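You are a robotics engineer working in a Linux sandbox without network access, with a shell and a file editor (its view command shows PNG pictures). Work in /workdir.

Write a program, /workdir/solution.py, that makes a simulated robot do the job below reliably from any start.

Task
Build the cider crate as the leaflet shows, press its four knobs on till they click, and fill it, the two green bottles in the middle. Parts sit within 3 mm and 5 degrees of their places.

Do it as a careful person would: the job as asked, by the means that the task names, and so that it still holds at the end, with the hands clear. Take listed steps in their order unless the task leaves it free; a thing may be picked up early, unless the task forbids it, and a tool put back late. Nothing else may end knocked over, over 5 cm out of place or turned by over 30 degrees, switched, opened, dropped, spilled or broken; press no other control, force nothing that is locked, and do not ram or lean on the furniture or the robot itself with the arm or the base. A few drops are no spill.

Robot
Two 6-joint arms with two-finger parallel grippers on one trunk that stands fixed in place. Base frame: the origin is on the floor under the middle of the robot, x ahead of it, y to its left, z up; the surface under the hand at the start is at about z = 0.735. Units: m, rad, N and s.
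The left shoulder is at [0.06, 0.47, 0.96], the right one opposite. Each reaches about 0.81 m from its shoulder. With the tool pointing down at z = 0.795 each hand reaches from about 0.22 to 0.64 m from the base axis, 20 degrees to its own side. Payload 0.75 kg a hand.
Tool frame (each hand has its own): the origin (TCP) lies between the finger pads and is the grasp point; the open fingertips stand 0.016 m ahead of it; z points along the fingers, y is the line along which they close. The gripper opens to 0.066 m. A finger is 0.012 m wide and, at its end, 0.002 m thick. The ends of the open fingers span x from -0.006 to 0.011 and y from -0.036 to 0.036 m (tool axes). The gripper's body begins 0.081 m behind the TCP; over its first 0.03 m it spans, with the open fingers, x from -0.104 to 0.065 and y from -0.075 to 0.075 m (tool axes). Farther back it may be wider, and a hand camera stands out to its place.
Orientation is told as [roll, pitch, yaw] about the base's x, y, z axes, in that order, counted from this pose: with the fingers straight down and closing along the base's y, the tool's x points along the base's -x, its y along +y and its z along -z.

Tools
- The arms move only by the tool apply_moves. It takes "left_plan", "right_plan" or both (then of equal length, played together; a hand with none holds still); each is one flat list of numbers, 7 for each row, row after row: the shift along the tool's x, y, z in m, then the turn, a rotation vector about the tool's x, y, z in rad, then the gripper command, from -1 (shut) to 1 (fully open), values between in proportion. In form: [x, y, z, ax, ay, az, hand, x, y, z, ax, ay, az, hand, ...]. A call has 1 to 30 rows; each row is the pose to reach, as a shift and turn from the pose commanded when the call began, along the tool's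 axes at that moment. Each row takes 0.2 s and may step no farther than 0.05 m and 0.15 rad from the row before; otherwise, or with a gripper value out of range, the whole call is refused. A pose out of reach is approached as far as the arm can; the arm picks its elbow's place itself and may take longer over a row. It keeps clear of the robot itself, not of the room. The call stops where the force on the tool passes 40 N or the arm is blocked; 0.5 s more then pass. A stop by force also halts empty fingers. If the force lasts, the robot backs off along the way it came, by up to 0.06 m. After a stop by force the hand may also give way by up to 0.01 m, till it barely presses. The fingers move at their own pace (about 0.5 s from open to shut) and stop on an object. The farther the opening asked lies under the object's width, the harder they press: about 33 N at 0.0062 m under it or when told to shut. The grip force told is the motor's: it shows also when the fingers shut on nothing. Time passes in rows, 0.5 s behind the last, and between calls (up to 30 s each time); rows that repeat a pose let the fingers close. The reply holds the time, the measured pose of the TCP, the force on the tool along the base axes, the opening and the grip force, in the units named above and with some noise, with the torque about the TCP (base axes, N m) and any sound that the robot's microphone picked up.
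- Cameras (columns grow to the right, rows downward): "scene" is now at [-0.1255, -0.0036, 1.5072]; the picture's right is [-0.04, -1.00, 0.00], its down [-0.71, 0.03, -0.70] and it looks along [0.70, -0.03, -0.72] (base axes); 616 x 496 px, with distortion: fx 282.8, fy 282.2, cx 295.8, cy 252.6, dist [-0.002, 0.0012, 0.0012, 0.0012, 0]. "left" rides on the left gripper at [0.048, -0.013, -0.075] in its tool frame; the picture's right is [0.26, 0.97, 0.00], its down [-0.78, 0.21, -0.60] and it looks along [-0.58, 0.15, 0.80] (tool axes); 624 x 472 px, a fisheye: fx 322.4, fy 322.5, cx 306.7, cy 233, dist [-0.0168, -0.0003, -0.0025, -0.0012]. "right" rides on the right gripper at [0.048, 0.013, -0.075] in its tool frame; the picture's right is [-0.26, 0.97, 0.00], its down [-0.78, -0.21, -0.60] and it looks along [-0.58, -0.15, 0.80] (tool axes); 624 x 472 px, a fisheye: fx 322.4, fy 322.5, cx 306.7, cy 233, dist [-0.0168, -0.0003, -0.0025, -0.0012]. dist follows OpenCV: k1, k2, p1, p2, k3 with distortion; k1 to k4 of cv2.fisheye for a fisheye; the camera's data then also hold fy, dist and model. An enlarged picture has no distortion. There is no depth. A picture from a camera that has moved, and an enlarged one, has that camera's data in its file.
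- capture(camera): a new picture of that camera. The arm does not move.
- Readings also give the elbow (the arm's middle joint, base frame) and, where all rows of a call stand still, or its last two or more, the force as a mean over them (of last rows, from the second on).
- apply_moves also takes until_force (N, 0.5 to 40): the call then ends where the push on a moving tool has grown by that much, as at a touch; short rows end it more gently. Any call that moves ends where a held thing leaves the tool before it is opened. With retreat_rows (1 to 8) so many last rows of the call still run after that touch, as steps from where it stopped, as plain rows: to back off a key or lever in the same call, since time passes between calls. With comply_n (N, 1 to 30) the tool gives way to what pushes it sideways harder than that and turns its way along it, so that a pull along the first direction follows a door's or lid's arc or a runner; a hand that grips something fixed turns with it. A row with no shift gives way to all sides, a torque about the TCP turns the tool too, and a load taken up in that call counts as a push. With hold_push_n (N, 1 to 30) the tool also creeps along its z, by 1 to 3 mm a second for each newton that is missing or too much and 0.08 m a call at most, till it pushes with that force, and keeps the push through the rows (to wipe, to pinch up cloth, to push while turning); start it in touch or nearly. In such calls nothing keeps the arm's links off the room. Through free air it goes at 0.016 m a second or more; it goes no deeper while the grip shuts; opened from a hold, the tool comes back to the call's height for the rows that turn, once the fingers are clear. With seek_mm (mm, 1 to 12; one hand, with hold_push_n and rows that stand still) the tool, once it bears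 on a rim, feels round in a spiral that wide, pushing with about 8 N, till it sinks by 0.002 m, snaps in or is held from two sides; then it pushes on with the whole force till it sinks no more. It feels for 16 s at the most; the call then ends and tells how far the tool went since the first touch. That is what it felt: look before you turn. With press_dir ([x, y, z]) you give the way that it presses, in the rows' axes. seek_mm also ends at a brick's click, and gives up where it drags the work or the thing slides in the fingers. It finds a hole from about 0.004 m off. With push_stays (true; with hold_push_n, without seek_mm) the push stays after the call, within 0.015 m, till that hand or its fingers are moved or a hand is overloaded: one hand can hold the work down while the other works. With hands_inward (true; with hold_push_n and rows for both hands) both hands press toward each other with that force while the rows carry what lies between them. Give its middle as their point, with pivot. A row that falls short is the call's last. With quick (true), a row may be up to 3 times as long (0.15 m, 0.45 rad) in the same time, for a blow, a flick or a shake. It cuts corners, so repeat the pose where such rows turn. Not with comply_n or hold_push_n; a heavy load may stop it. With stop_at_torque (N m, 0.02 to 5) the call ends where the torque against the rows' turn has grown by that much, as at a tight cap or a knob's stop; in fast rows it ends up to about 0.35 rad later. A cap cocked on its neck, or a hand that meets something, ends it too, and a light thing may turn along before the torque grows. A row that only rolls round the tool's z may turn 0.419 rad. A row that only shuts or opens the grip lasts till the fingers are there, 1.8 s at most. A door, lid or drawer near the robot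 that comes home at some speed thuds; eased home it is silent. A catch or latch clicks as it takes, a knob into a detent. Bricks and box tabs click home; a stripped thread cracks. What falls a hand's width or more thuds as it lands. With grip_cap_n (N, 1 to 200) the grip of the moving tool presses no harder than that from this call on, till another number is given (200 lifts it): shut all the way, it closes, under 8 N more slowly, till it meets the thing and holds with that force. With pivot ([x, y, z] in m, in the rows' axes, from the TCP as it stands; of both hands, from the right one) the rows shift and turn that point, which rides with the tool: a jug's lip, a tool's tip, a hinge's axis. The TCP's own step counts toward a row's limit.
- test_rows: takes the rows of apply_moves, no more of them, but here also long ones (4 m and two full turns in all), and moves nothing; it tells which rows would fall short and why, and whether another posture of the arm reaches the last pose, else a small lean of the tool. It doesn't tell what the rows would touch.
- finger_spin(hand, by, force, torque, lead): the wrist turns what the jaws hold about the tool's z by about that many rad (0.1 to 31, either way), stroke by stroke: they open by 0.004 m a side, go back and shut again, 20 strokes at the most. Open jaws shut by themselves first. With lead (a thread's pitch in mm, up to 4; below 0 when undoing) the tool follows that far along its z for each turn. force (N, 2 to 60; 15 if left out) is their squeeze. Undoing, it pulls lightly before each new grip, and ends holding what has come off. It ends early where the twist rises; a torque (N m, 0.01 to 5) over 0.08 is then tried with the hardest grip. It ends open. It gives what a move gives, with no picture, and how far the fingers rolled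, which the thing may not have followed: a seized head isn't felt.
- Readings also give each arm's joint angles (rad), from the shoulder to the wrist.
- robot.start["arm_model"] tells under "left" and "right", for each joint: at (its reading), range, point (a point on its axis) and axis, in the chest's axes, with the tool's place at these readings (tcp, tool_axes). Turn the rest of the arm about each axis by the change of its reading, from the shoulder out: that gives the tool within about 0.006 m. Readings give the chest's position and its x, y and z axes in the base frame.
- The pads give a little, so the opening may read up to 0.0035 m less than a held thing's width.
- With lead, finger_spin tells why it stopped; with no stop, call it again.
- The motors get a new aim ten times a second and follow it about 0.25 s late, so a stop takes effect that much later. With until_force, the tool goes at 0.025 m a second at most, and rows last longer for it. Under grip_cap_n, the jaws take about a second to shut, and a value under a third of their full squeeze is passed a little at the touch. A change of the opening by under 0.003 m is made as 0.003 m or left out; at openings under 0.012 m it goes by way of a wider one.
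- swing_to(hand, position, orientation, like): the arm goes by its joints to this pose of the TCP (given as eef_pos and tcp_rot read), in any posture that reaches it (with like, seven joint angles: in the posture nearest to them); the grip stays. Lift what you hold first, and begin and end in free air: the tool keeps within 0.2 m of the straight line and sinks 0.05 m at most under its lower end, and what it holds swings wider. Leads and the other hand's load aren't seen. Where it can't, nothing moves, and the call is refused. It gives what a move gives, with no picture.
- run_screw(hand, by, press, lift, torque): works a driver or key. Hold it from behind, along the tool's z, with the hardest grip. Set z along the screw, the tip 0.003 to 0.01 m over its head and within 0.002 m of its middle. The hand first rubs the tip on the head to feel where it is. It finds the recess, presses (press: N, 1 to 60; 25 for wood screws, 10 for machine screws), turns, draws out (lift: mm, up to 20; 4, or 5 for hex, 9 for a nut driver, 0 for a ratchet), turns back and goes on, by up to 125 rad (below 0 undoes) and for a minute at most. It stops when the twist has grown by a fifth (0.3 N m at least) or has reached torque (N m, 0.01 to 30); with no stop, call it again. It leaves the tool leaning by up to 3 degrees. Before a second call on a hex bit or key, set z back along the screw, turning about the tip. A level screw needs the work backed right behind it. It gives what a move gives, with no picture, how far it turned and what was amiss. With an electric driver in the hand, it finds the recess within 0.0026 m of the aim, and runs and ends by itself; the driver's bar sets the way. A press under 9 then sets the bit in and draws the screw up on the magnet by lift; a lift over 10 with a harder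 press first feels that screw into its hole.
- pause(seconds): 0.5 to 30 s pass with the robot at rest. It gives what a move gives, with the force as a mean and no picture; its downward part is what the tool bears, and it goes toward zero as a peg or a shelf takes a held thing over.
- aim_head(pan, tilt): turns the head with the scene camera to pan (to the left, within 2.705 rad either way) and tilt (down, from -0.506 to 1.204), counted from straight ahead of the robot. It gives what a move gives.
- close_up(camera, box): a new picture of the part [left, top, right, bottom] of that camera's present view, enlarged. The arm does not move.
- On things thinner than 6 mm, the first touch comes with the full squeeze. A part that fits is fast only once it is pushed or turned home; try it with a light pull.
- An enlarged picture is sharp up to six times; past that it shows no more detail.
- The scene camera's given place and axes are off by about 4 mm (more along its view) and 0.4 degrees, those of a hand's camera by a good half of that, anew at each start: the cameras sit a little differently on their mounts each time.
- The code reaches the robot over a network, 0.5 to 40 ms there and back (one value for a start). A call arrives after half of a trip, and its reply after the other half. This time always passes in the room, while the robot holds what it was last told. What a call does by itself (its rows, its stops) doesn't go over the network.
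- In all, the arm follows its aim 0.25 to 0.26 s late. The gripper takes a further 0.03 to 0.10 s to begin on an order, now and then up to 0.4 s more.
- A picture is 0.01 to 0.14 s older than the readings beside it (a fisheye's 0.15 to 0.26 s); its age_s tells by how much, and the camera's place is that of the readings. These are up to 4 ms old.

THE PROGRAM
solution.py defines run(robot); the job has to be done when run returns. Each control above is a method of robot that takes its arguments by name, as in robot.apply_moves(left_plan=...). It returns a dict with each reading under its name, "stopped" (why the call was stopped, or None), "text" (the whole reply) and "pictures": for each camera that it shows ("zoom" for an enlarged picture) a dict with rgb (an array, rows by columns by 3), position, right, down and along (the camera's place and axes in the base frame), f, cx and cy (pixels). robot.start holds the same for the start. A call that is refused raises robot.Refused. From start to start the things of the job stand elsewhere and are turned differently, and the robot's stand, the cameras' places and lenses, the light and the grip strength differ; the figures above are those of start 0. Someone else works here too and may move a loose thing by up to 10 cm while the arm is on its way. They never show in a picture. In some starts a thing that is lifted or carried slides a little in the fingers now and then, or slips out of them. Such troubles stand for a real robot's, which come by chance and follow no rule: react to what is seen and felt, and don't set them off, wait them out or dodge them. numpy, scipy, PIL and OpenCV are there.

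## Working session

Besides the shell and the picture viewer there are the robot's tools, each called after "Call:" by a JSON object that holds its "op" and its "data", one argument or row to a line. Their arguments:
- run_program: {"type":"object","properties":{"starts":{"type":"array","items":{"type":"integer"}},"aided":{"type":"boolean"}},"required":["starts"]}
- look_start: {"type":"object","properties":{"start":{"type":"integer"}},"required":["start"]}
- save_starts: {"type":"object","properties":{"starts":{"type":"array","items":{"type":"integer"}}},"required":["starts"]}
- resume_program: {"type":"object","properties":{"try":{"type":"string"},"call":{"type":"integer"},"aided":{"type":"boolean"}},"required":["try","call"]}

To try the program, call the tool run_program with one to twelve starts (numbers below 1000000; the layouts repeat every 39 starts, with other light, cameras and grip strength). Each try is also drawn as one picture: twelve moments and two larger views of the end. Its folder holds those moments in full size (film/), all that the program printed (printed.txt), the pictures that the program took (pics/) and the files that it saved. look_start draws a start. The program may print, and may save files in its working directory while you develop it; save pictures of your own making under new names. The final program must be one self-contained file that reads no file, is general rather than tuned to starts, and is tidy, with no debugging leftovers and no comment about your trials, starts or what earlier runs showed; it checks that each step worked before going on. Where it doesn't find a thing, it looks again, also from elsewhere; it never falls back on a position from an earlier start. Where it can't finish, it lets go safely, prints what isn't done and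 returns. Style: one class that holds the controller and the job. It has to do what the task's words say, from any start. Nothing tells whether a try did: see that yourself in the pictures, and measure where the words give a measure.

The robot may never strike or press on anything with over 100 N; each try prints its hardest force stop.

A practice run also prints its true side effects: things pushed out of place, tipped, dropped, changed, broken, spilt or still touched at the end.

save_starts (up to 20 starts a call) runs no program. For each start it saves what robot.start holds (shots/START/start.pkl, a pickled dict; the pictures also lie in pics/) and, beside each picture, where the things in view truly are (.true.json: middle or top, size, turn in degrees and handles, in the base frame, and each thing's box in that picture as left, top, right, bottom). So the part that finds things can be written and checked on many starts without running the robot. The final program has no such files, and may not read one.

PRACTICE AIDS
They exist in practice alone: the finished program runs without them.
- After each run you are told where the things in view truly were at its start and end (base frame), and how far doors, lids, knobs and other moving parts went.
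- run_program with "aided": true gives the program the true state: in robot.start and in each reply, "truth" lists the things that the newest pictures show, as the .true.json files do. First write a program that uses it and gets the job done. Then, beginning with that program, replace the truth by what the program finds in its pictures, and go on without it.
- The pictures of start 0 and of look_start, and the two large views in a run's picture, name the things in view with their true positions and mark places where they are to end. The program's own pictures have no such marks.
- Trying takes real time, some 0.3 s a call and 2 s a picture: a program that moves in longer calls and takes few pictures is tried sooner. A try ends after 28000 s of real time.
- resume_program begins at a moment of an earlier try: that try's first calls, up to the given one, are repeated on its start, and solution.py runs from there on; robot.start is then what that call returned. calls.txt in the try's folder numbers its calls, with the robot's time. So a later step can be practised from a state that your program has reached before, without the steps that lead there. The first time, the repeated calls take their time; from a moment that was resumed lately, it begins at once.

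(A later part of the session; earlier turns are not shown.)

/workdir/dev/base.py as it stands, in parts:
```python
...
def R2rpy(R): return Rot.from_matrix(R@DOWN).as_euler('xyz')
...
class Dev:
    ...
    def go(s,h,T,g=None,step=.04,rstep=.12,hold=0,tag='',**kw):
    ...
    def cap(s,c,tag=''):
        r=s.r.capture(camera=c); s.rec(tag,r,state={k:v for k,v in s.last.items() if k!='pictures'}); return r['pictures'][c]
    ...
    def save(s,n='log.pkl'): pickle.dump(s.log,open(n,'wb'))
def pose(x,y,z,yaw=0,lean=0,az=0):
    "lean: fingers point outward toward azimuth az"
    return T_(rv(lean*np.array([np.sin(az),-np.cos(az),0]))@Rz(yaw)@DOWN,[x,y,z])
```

View /workdir/start0/pics/000_scene.png

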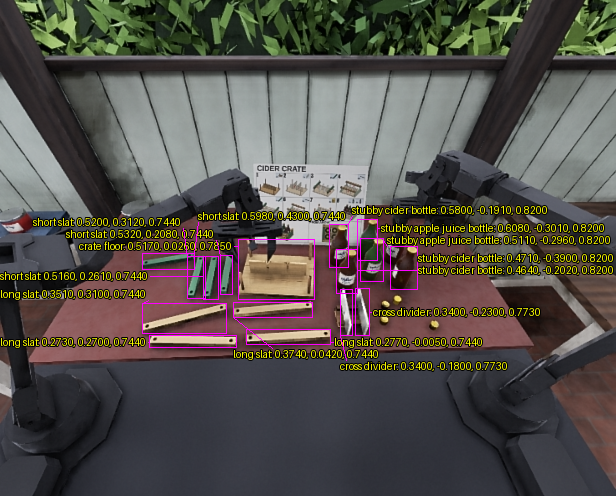

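```bash
cd /workdir && python -c "
import pickle,numpy as np
s=pickle.load(open('shots/0/start.pkl','rb'))
print(s.keys()); print(s['arm_model'])
for k in (5,17,30):
    t=pickle.load(open(f'shots/{k}/start.pkl','rb')); print({a:b for a,b in t.items() if 'chest' in a or 'head' in a})
L=pickle.load(open('runs/006_start1/log.pkl','rb'))
for r in L[:8]: print(r['tag'],list(r.get('pictures',{})),[k for k in r if k not in ('pictures',)][:30]); 
print(L[2]['text'])
"; cat dev/e3.py; ls runs/006_start1 runs/006_start1/pics | head -30
```

```text
dict_keys(['stopped', 'text', 'time', 'left_eef_pos', 'left_tcp_rot', 'left_contact_force', 'left_torque', 'left_opening', 'left_gripper_force', 'left_joint angles', 'left_elbow', 'right_eef_pos', 'right_tcp_rot', 'right_contact_force', 'right_torque', 'right_opening', 'right_gripper_force', 'right_joint angles', 'right_elbow', 'chest position', 'chest axes', 'head pan, tilt', 'pictures', 'arm_model'])
{'left': {'at': [0.9423, 0.45466, 0.0, 1.04318, 0.00087, 1.66051, 0.93707], 'range': [[-3.05433, 3.05433], [-1.81514, 1.22173], [0.0, 0.0], [0.03491, 3.10669], [-3.05433, 3.05433], [-1.8326, 2.19911], [-3.05433, 3.05433]], 'point': [[0.06, 0.47, -0.048], [0.06, 0.47, 0.0], [0.06, 0.47, 0.0], [0.1689, 0.3202, 0.2434], [0.2862, 0.1588, 0.258], [0.3448, 0.0781, 0.2652], [0.3437, 0.0795, 0.1605]], 'axis': [[0.0, 0.0, -1.0], [0.8089, 0.588, 0.0], [0.0, 0.0, 0.0], [0.8089, 0.588, 0.0], [-0.5864, 0.8067, -0.0729], [0.8089, 0.5879, -0.0009], [0.0105, -0.013, 0.9999]], 'slides': [False, False, False, False, False, False, False], 'tcp': [0.3428, 0.0807, 0.0655], 'tool_axes': [[-0.9999, 0.0044, 0.0098], [0.0045, 0.9999, 0.0129], [-0.0098, 0.013, -0.9999]]}, 'right': {'at': [0.46705, -0.03997, 0.0, 1.6633, -0.00105, 1.53205, 0.46478], 'range': [[-3.05433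, 3.05433], [-1.81514, 1.22173], [0.0, 0.0], [0.03491, 3.10669], [-3.05433, 3.05433], [-1.8326, 2.19911], [-3.05433, 3.05433]], 'point': [[0.06, -0.47, -0.048], [0.06, -0.47, 0.0], [0.06, -0.47, 0.0], [0.1024, -0.4486, 0.3021], [0.2807, -0.3587, 0.2917], [0.3699, -0.3137, 0.2864], [0.3687, -0.3145, 0.1817]], 'axis': [[0.0, 0.0, 1.0], [-0.4502, 0.8929, 0.0], [0.0, 0.0, 0.0], [-0.4502, 0.8929, 0.0], [0.8917, 0.4496, -0.0524], [-0.4503, 0.8929, -0.001], [-0.0118, -0.0071, -0.9999]], 'slides': [False, False, False, False, False, False, False], 'tcp': [0.3676, -0.3152, 0.0867], 'tool_axes': [[-0.9999, -0.0014, 0.011], [-0.0015, 1.0, -0.0071], [-0.011, -0.0071, -0.9999]]}}
{'chest position': [-0.0001, -0.0002, 0.96], 'chest axes': [[1.0, 0.0004, 0.0], [-0.0004, 1.0, 0.0], [0.0, 0.0, 1.0]], 'head pan, tilt': [0.021, 0.73]}
{'chest position': [-0.0002, 0.0001, 0.9599], 'chest axes': [[1.0, 0.0, 0.0], [0.0, 1.0, 0.0], [0.0, 0.0, 1.0]], 'head pan, tilt': [-0.061, 0.878]}
{'chest position': [-0.0002, 0.0, 0.96], 'chest axes': [[1.0, 0.0004, 0.0], [-0.0004, 1.0, 0.0], [0.0, 0.0, 1.0]], 'head pan, tilt': [0.115, 0.953]}
swing [] ['stopped', 'text', 'time', 'left_eef_pos', 'left_tcp_rot', 'left_contact_force', 'left_torque', 'left_opening', 'left_gripper_force', 'left_joint angles', 'left_elbow', 'right_eef_pos', 'right_tcp_rot', 'right_contact_force', 'right_torque', 'right_opening', 'right_gripper_force', 'right_joint angles', 'right_elbow', 'chest position', 'chest axes', 'head pan, tilt', 'tag', 'cmd', 'hand']
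swing [] ['stopped', 'text', 'time', 'left_eef_pos', 'left_tcp_rot', 'left_contact_force', 'left_torque', 'left_opening', 'left_gripper_force', 'left_joint angles', 'left_elbow', 'right_eef_pos', 'right_tcp_rot', 'right_contact_force', 'right_torque', 'right_opening', 'right_gripper_force', 'right_joint angles', 'right_elbow', 'chest position', 'chest axes', 'head pan, tilt', 'tag', 'cmd', 'hand']
scene ['zoom'] ['stopped', 'text', '3.93 times; it has an f, cx and cy of its own', 'tag', 'cmd', 'cam', 'state']
scene ['zoom'] ['stopped', 'text', '3.94 times; it has an f, cx and cy of its own', 'tag', 'cmd', 'cam', 'state']
scene ['zoom'] ['stopped', 'text', '3.92 times; it has an f, cx and cy of its own', 'tag', 'cmd', 'cam', 'state']
big [] ['stopped', 'text', 'time', 'left_eef_pos', 'left_tcp_rot', 'left_contact_force', 'left_torque', 'left_opening', 'left_gripper_force', 'left_joint angles', 'left_elbow', 'right_eef_pos', 'right_tcp_rot', 'right_contact_force', 'right_torque', 'right_opening', 'right_gripper_force', 'right_joint angles', 'right_elbow', "left joints allow a turn about the tool's z of", 'chest position', 'chest axes', 'head pan, tilt', 'tag', 'cmd', 'hand']
view ['left'] ['stopped', 'text', 'taken', 'tag', 'cmd', 'state']
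small [] ['stopped', 'text', 'time', 'left_eef_pos', 'left_tcp_rot', 'left_contact_force', 'left_torque', 'left_opening', 'left_gripper_force', 'left_joint angles', 'left_elbow', 'right_eef_pos', 'right_tcp_rot', 'right_contact_force', 'right_torque', 'right_opening', 'right_gripper_force', 'right_joint angles', 'right_elbow', "left joints allow a turn about the tool's z of", 'chest position', 'chest axes', 'head pan, tilt', 'tag', 'cmd', 'hand']
3.93 times; it has an f, cx and cy of its own
def run(robot):
    d=Dev(robot); rng=np.random.default_rng(1)
    def swing(h,T,tag):
        d.last=robot.swing_to(hand=h,position=[float(v) for v in T[:3,3]],orientation=[float(v) for v in R2rpy(T[:3,:3])]); d.cmd[h]=T.copy(); d.rec(tag,d.last,hand=h)
    swing('left',pose(.25,.55,1.05),'swing'); print(d.last['text'][:200]); swing('right',pose(.25,-.55,1.05),'swing')
    p=robot.start['pictures']['scene']
    def szoom(P,w,tag):
        v=np.array(P)-p['position']; u,v=p['cx']+p['f']*(v@p['right'])/(v@p['along']),p['cy']+p['f']*(v@p['down'])/(v@p['along']); w=w*p['f']/283
        return d.zoom('scene',[u-w/2,v-w*.4,u+w/2,v+w*.4],tag)
    szoom([.43,.3,.75],170,'scene'); szoom([.43,0,.75],170,'scene'); szoom([.43,-.3,.78],170,'scene')
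    for h,s in (('left',1),('right',-1)):
        S=np.array([.06,.47*s])
        for k in range(14):
            while True:
                if h=='left': P=np.array([rng.uniform(.25,.55),rng.uniform(-.1,.4),rng.uniform(.9,1.0)])
                else: P=np.array([rng.uniform(.22,.45),rng.uniform(-.25,.12),rng.uniform(.97,1.03)])
                az=np.arctan2(*(P[:2]-S)[::-1]); lean=rng.choice([0,0,.3,.6]); yaw=az+rng.uniform(-1.5,1.5) if lean==0 or k%2 else az
                T=pose(*P,yaw=yaw,lean=lean,az=yaw); q=ik(h,T)
                if q is not None and q[2]>.6 and abs(q[3])<1.3 and q[4]>.3: break
            d.go(h,T,hold=1,tag='big'); d.cap(h,'view')
            q0=q.copy()
            for j in range(5):
                q=q0+rng.normal(0,.012,6); d.go(h,fk(h,q),hold=int(rng.integers(0,3)),tag='small')
            if k%3==0: d.cap(h,'view')
            if k%4==0: d.last=robot.pause(seconds=3); d.rec('pause',d.last,hand=h)
        d.go(h,pose(.25,.55*s,1.05),tag='big')
    d.save()
runs/006_start1:
calls.txt
film
film.png
log.pkl
pics
printed.txt
solution.py

runs/006_start1/pics:
000_left.json
000_left.png
000_right.json
000_right.png
000_scene.json
000_scene.png
003_zoom.json
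003_zoom.png
004_zoom.json
004_zoom.png
005_zoom.json
005_zoom.png
008_left.json
008_left.png
014_left.json
014_left.png
018_left.json
018_left.png
027_left.json
027_left.png
```

```bash
cd /workdir && cat > dev/lay.py <<'E'
import json,numpy as np,cv2
from PIL import Image
def px(x,y): return (int(260-y*330),int(310-x*330))
ims=[]
for s in range(39):
    im=np.full((290,480,3),255,np.uint8)
    T=json.load(open(f'/workdir/shots/{s}/pics/000_scene.true.json'))['things']
    for sy in(.47,-.47):
        cv2.circle(im,px(.06,sy),int(.59*330),(200,200,255),1); cv2.circle(im,px(.06,sy),int(.73*330),(255,200,200),1)
    for t in T:
        x,y,_=t['centre'];a=np.radians(t['yaw']);l,w,_=t['size']
        if 'bottle' in t['name']: cv2.circle(im,px(x,y),9,(0,120,0) if 'apple' in t['name'] else (120,50,0),-1);continue
        c=[(x+i*l/2*np.cos(a)-j*w/2*np.sin(a),y+i*l/2*np.sin(a)+j*w/2*np.cos(a)) for i,j in((1,1),(1,-1),(-1,-1),(-1,1))]
        cv2.fillPoly(im,[np.array([px(*p) for p in c])],{'c':(90,90,90),'s':(60,170,90),'l':(200,160,60)}[t['name'][0]])
        if 'divider' in t['name']: e=x-.14
    cv2.line(im,px(e,.8),px(e,-.8),(255,0,0),1)
    cv2.putText(im,str(s),(5,20),0,.6,(0,0,0),2); ims.append(im[10:260])
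ims.append(ims[0]*0)
for k in range(2):
    Image.fromarray(np.vstack([np.hstack(ims[20*k+4*r:20*k+4*r+4]) for r in range(5)])).save(f'/workdir/v/lay{k}.png')
E
python dev/lay.py
```

```text
(no output)
```

View /workdir/v/lay0.png

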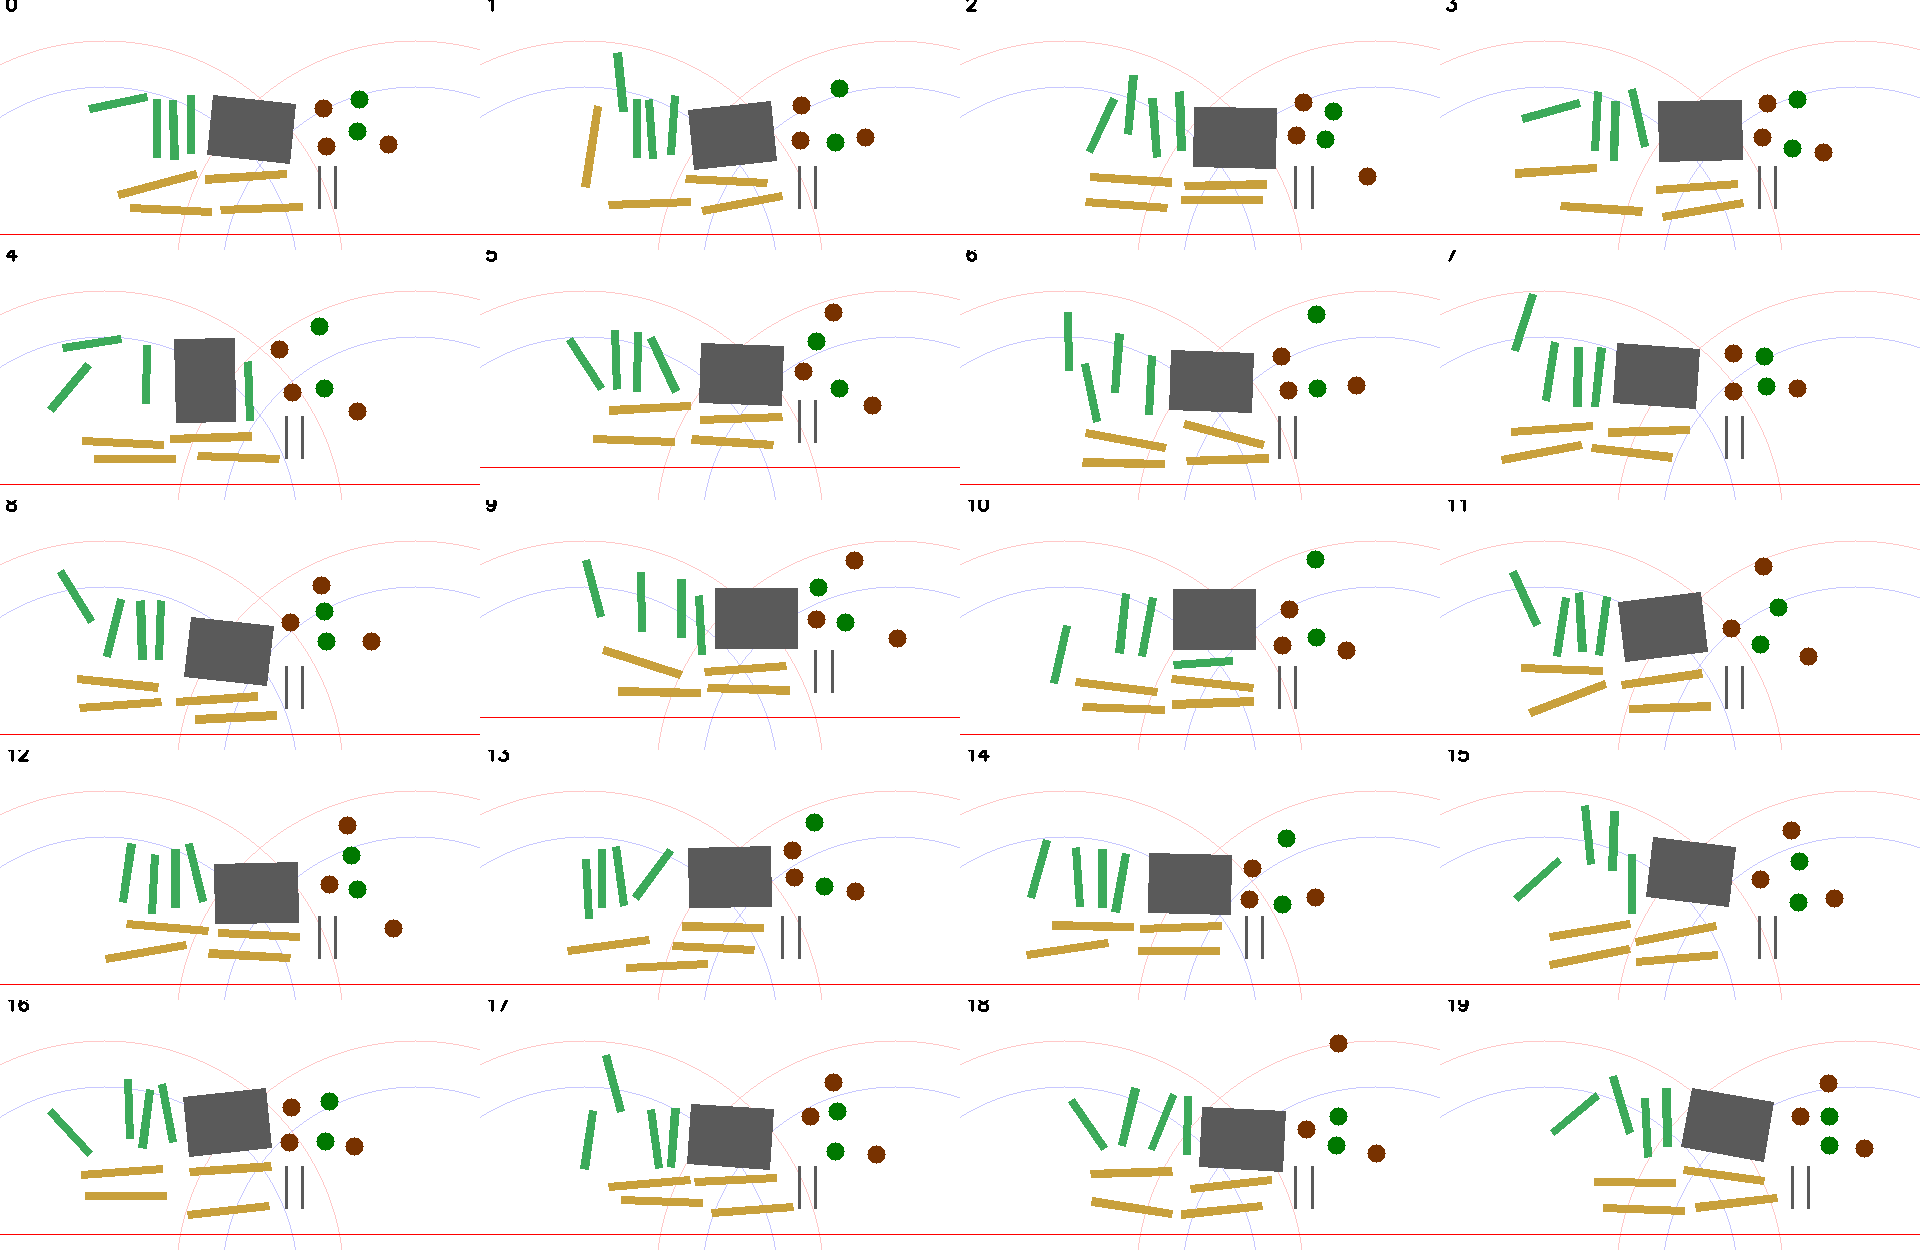

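View /workdir/v/lay1.png

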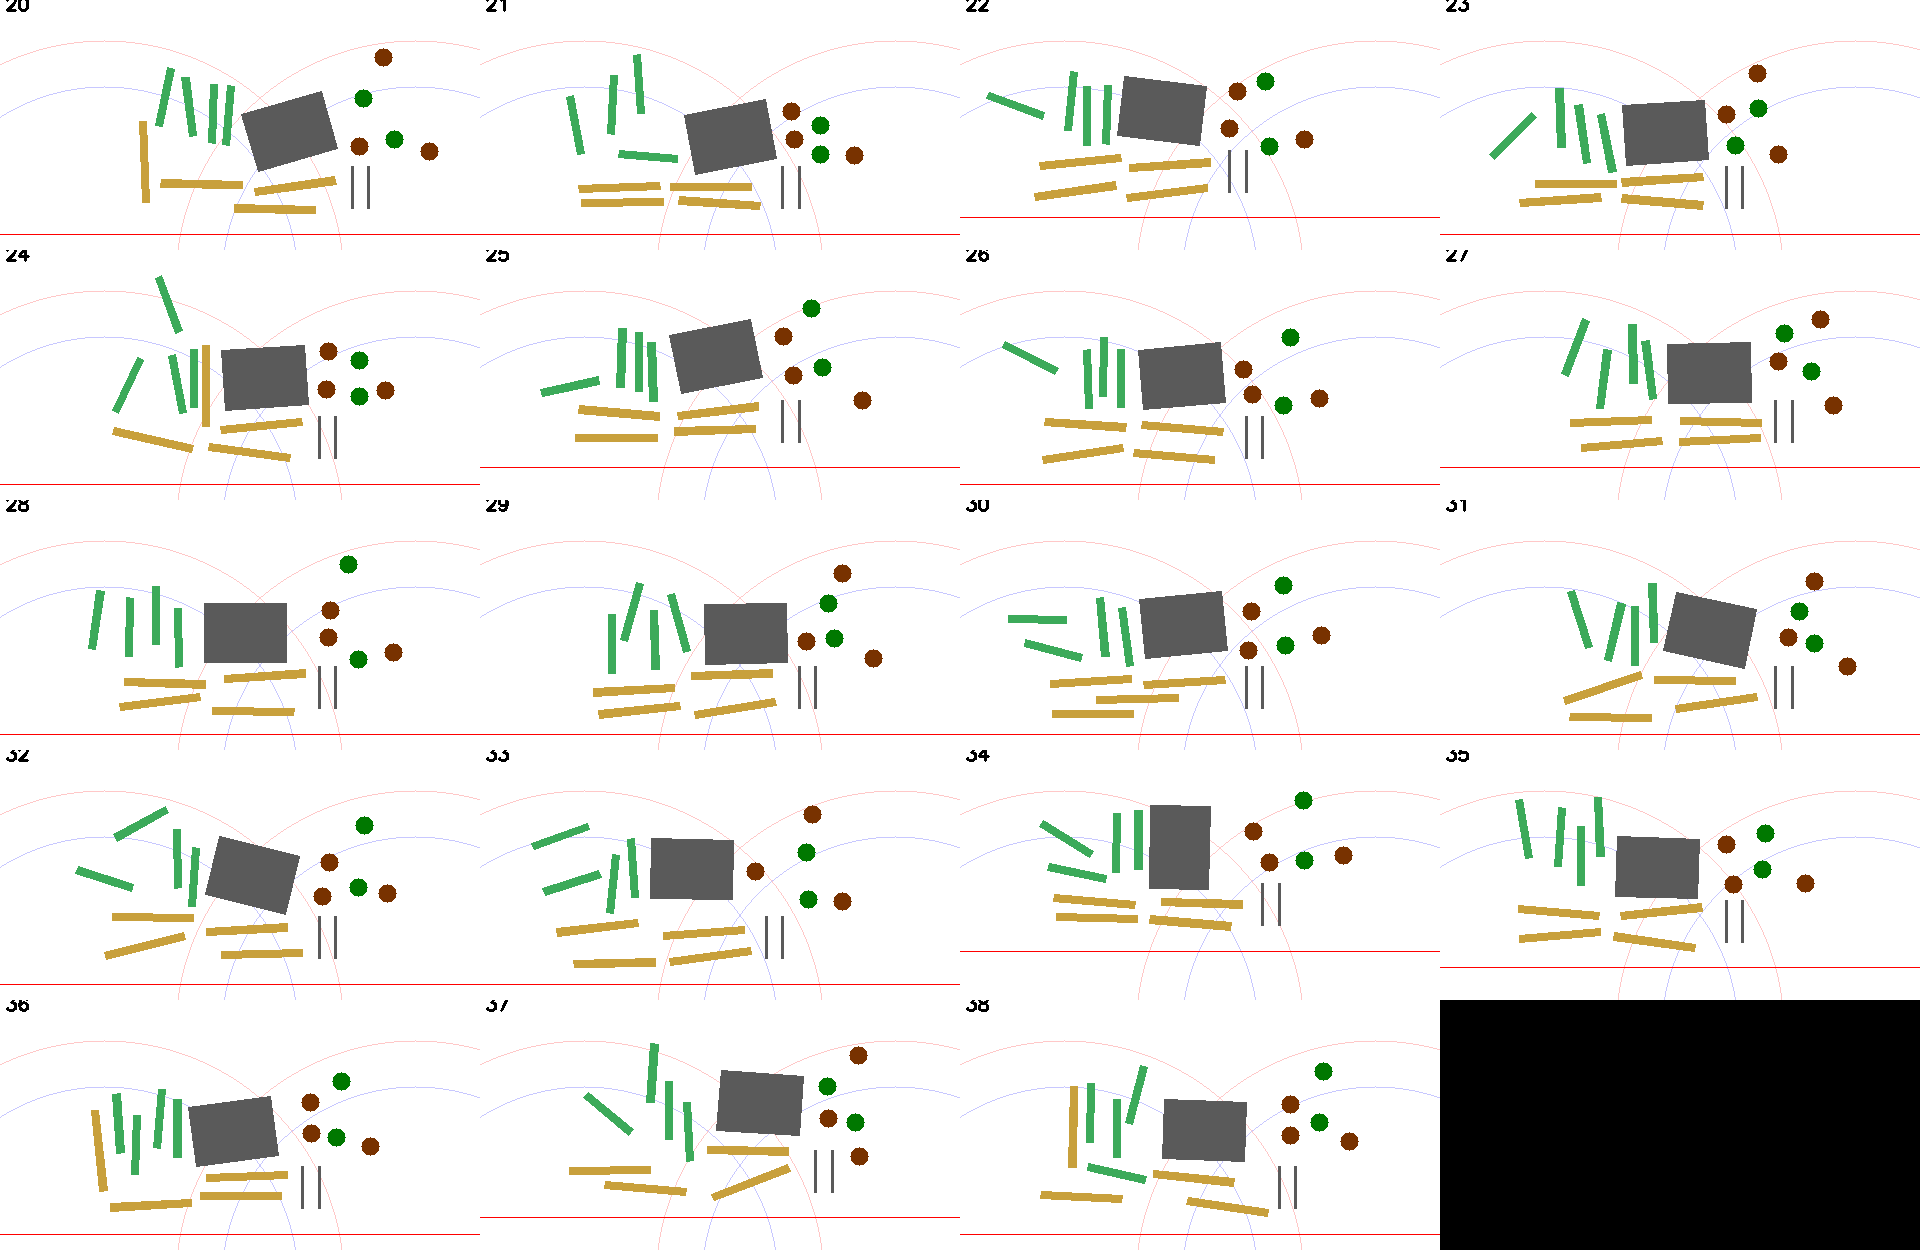

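```bash
cd /workdir && cat dev/t8.py dev/t9.py | head -70; rm -f v/t2.pkl v/t3.pkl; df -h /workdir | tail -1; du -sh runs
```

```text
from t1 import *
from scipy.optimize import least_squares
D=[]
M0={'left':untwist(np.array([47.71,-12.78,-75.11,-544.03,-418.63,1264.26])/1e3),'right':untwist(np.array([47.77,12.64,-74.49,-448.44,-582.52,1759.17])/1e3)}
for s in range(39):
    d=pickle.load(open(f'/workdir/shots/{s}/start.pkl','rb'))
    for h in HANDS:
        p=d['pictures'][h]; D.append(Record(h=h,p=p,M=M0[h].copy(),gap=d[h+'_opening']/2,img=cv2.GaussianBlur(p['rgb'].astype(np.float32),(0,0),.7),x=np.zeros(6)))
def pts(th,gap):
    x0,x1,t,xb0,xb1,tb,gb=th; out=[]
    for s in(-1,1):
        A=np.array([x1,s*(gap+t),.016]);A2=np.array([x1,s*gap,.016]);B=np.array([x0,s*gap,.016]);Ab=np.array([xb1,s*(gap+tb),-.03]);Bb=np.array([xb0,s*(gap+gb),-.03])
        for a,b,lo,hi,n in((A2,B,.2,.8,5),(A,Ab,.05,.6,14),(B,Bb,.05,.7,14)):
            out+=[(a+u*(b-a),b-a,np.array([.003,s*(gap+.004),.008])) for u in np.linspace(lo,hi,n)]
    return [np.array(v) for v in zip(*out)]
def pix(d,th,x,P=None): return project(d.p,carry(inverse(untwist(x)@d.M),pts(th,d.gap)[0] if P is None else P))
def measure(d,th,R):
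    P,T,C=pts(th,d.gap); u=pix(d,th,d.x); t=unit(pix(d,th,d.x,P+1e-3*T)-u); n=t[:,::-1]*(1,-1); n*=np.sign(((u-pix(d,th,d.x,C))*n).sum(1))[:,None]
    c=sample(d.img,u[:,None]+np.arange(-R-2,R+3)[:,None]*n[:,None]); g=length(c[:,2:]-c[:,:-2])*(c[:,2:,0]>c[:,:-2,0])
    dark=(np.abs(c[:,:-2,0]-c[:,:-2,2])<.45*c[:,:-2].max(2))&(c[:,:-2].max(2)<110)
    sc=(np.minimum(g,25)+.05*g)*dark*np.exp(-.5*(np.arange(-R-1,R+2)/R)**2)
    k=sc[:,1:-1].argmax(1)+1;i=np.arange(len(k)); a,b,c2=g[i,k-1],g[i,k],g[i,k+1]
    d.u=u+n*(k-R-1+np.clip(.5*(a-c2)/np.minimum(a-2*b+c2,-1e-6),-1,1))[:,None]; d.n=n; d.w=sc[i,k]>8
th=np.array([-.001,.009,.002,-.012,.016,.02,0])
def res(d,th,x): return ((pix(d,th,x)-d.u)*d.n).sum(1)*d.w
for R in(18,12,8,5,4,3,3):
    H=np.eye(7)*1e2;H[6,6]=H[2,2]=1e8;g=np.zeros(7);g[6]=1e8*th[6];g[2]=1e8*(th[2]-.002)
    for d in D:
        measure(d,th,R); sg=np.array([.003]*3+[.004]*3)
        r=least_squares(lambda x:np.r_[res(d,th,x),x/sg],d.x,loss='soft_l1',x_scale=1e-3,max_nfev=12); d.x=r.x
        e=res(d,th,d.x); w=1/(1+e**2)
        Jx=np.array([(res(d,th,d.x+1e-5*v)-e)/1e-5 for v in np.eye(6)]).T; Jt=np.array([(res(d,th+1e-5*v,d.x)-e)/1e-5 for v in np.eye(7)]).T
        Hx=Jx.T*w@Jx+np.diag(sg**-2); gx=Jx.T*w@e+d.x/sg**2; C=Jt.T*w@Jx
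        H+=Jt.T*w@Jt-C@np.linalg.solve(Hx,C.T); g+=Jt.T*w@e-C@np.linalg.solve(Hx,gx); d.e=e
    th=th-np.linalg.solve(H,g); X=np.array([d.x for d in D]); print(R,th*1e3,'mean',X.mean(0)*1e3,'sd',X.std(0)*1e3,np.median([np.abs(d.e).mean() for d in D]))
for k in range(8): print(k//2,D[k].h,twist(inverse(D[k].M)@untwist(D[k].x)@D[k].M)[:3]*1e3,(carry(untwist(D[k].x),D[k].M[:3,3])-D[k].M[:3,3])*1e3)
import sys,pickle; from base import *
np.set_printoptions(precision=1,suppress=True,linewidth=200)
R=[]
for s in (1,2,3):
    L=pickle.load(open(f'/workdir/runs/006_start{s}/log.pkl','rb'))
    for h in ('left','right'):
        prev=None
        for l in L:
            if l.get('hand')==h:
                M=T_(rpy2R(l[h+'_tcp_rot']),l[h+'_eef_pos']); q=ik(h,M); qc=ik(h,l['cmd'][h])
                if prev is not None and l['tag'] in('small','big'): R.append((l['tag'],s,h,q,qc,q-prev,M,np.array(l[h+'_contact_force'])))
                prev=q
for j in range(6):
  for tag in('small','big'):
    X=[];Y=[];G=[]
    for t,s,h,q,qc,dq,M,F in R:
        if t==tag and abs(dq[j])>(.003 if tag=='small' else .03):
            re=L1*np.sin(q[1]+A1); rw=L2*np.sin(q[1]+q[2]); az=q[0]*(1 if h=='right' else -1); rt=L3*(M[:2,2]@[np.cos(az),np.sin(az)]); tt=L3*(M[:2,2]@[-np.sin(az),np.cos(az)])*(1 if h=='right' else -1)
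            f={0:[],1:[re+.55*rw+.2*rt],2:[rw+.3*rt],3:[tt],4:[rt],5:[]}[j]
            X.append([np.sign(dq[j]),*f,*([1] if j in(1,2) else []),*([np.sign(dq[j])*f[0]] if j==1 else [])]);Y.append((qc[j]-q[j])*1e3);G.append(s*2+(h=='left'))
    X=np.array(X);Y=np.array(Y);G=np.array(G);c=np.linalg.lstsq(X,Y,rcond=None)[0];e=Y-X@c
    print(j+1,tag,len(Y),c,'sd %.1f'%e.std(),'band by run',np.array([(e*X[:,0])[G==g].mean() for g in range(2,8)]),'mean by run',np.array([e[G==g].mean() for g in range(2,8)]))
/dev/vda        252G  1.8G   80G   3% /
232M	runs
```

```bash
cd /workdir && cat > dev/e4.py <<'E'
def run(robot):
    d=Dev(robot); out={'start':{k:v for k,v in robot.start.items() if k!='pictures'}}
    def swing(h,T):
        d.last=robot.swing_to(hand=h,position=[float(v) for v in T[:3,3]],orientation=[float(v) for v in R2rpy(T[:3,:3])]); d.cmd[h]=T.copy()
    swing('left',pose(.25,.55,1.05)); swing('right',pose(.25,-.55,1.05))
    robot.aim_head(pan=0.0,tilt=0.92)
    p=robot.capture(camera='scene')['pictures']['scene']; out['scene']=p
    def pix(P):
        v=np.array(P)-p['position']; return np.stack([p['cx']+p['f']*(v@p['right'])/(v@p['along']),p['cy']+p['f']*(v@p['down'])/(v@p['along'])],1)
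    out['zooms']=[]
    for y0,y1 in((.1,.7),(-.25,.3),(-.7,-.1)):
        u=pix([(x,y,z) for x,z in((.2,.735),(.82,.91)) for y in(y0,y1)]); lo,hi=u.min(0),u.max(0); size=max((hi-lo)/(616,496))*np.array((616,496)); lo=np.clip((lo+hi-size)/2,0,(616,496)-size)
        out['zooms'].append(robot.close_up(camera='scene',box=[int(v) for v in (*lo,*(lo+size))])['pictures']['zoom'])
    for h,s in(('left',1),('right',-1)):
        d.go(h,pose(.33,.40*s,1.0),hold=2); out[h]=(dict(d.last),d.cap(h))
    u=pix([(.25,-.52,.98),(.5,-.28,1.25)]); lo,hi=u.min(0),u.max(0); size=max((hi-lo)/(616,496))*np.array((616,496)); lo=np.clip((lo+hi-size)/2,0,(616,496)-size)
    pickle.dump(out,open('survey.pkl','wb'))
E
cat dev/base.py dev/e4.py > solution.py
```

```text
(no output)
```

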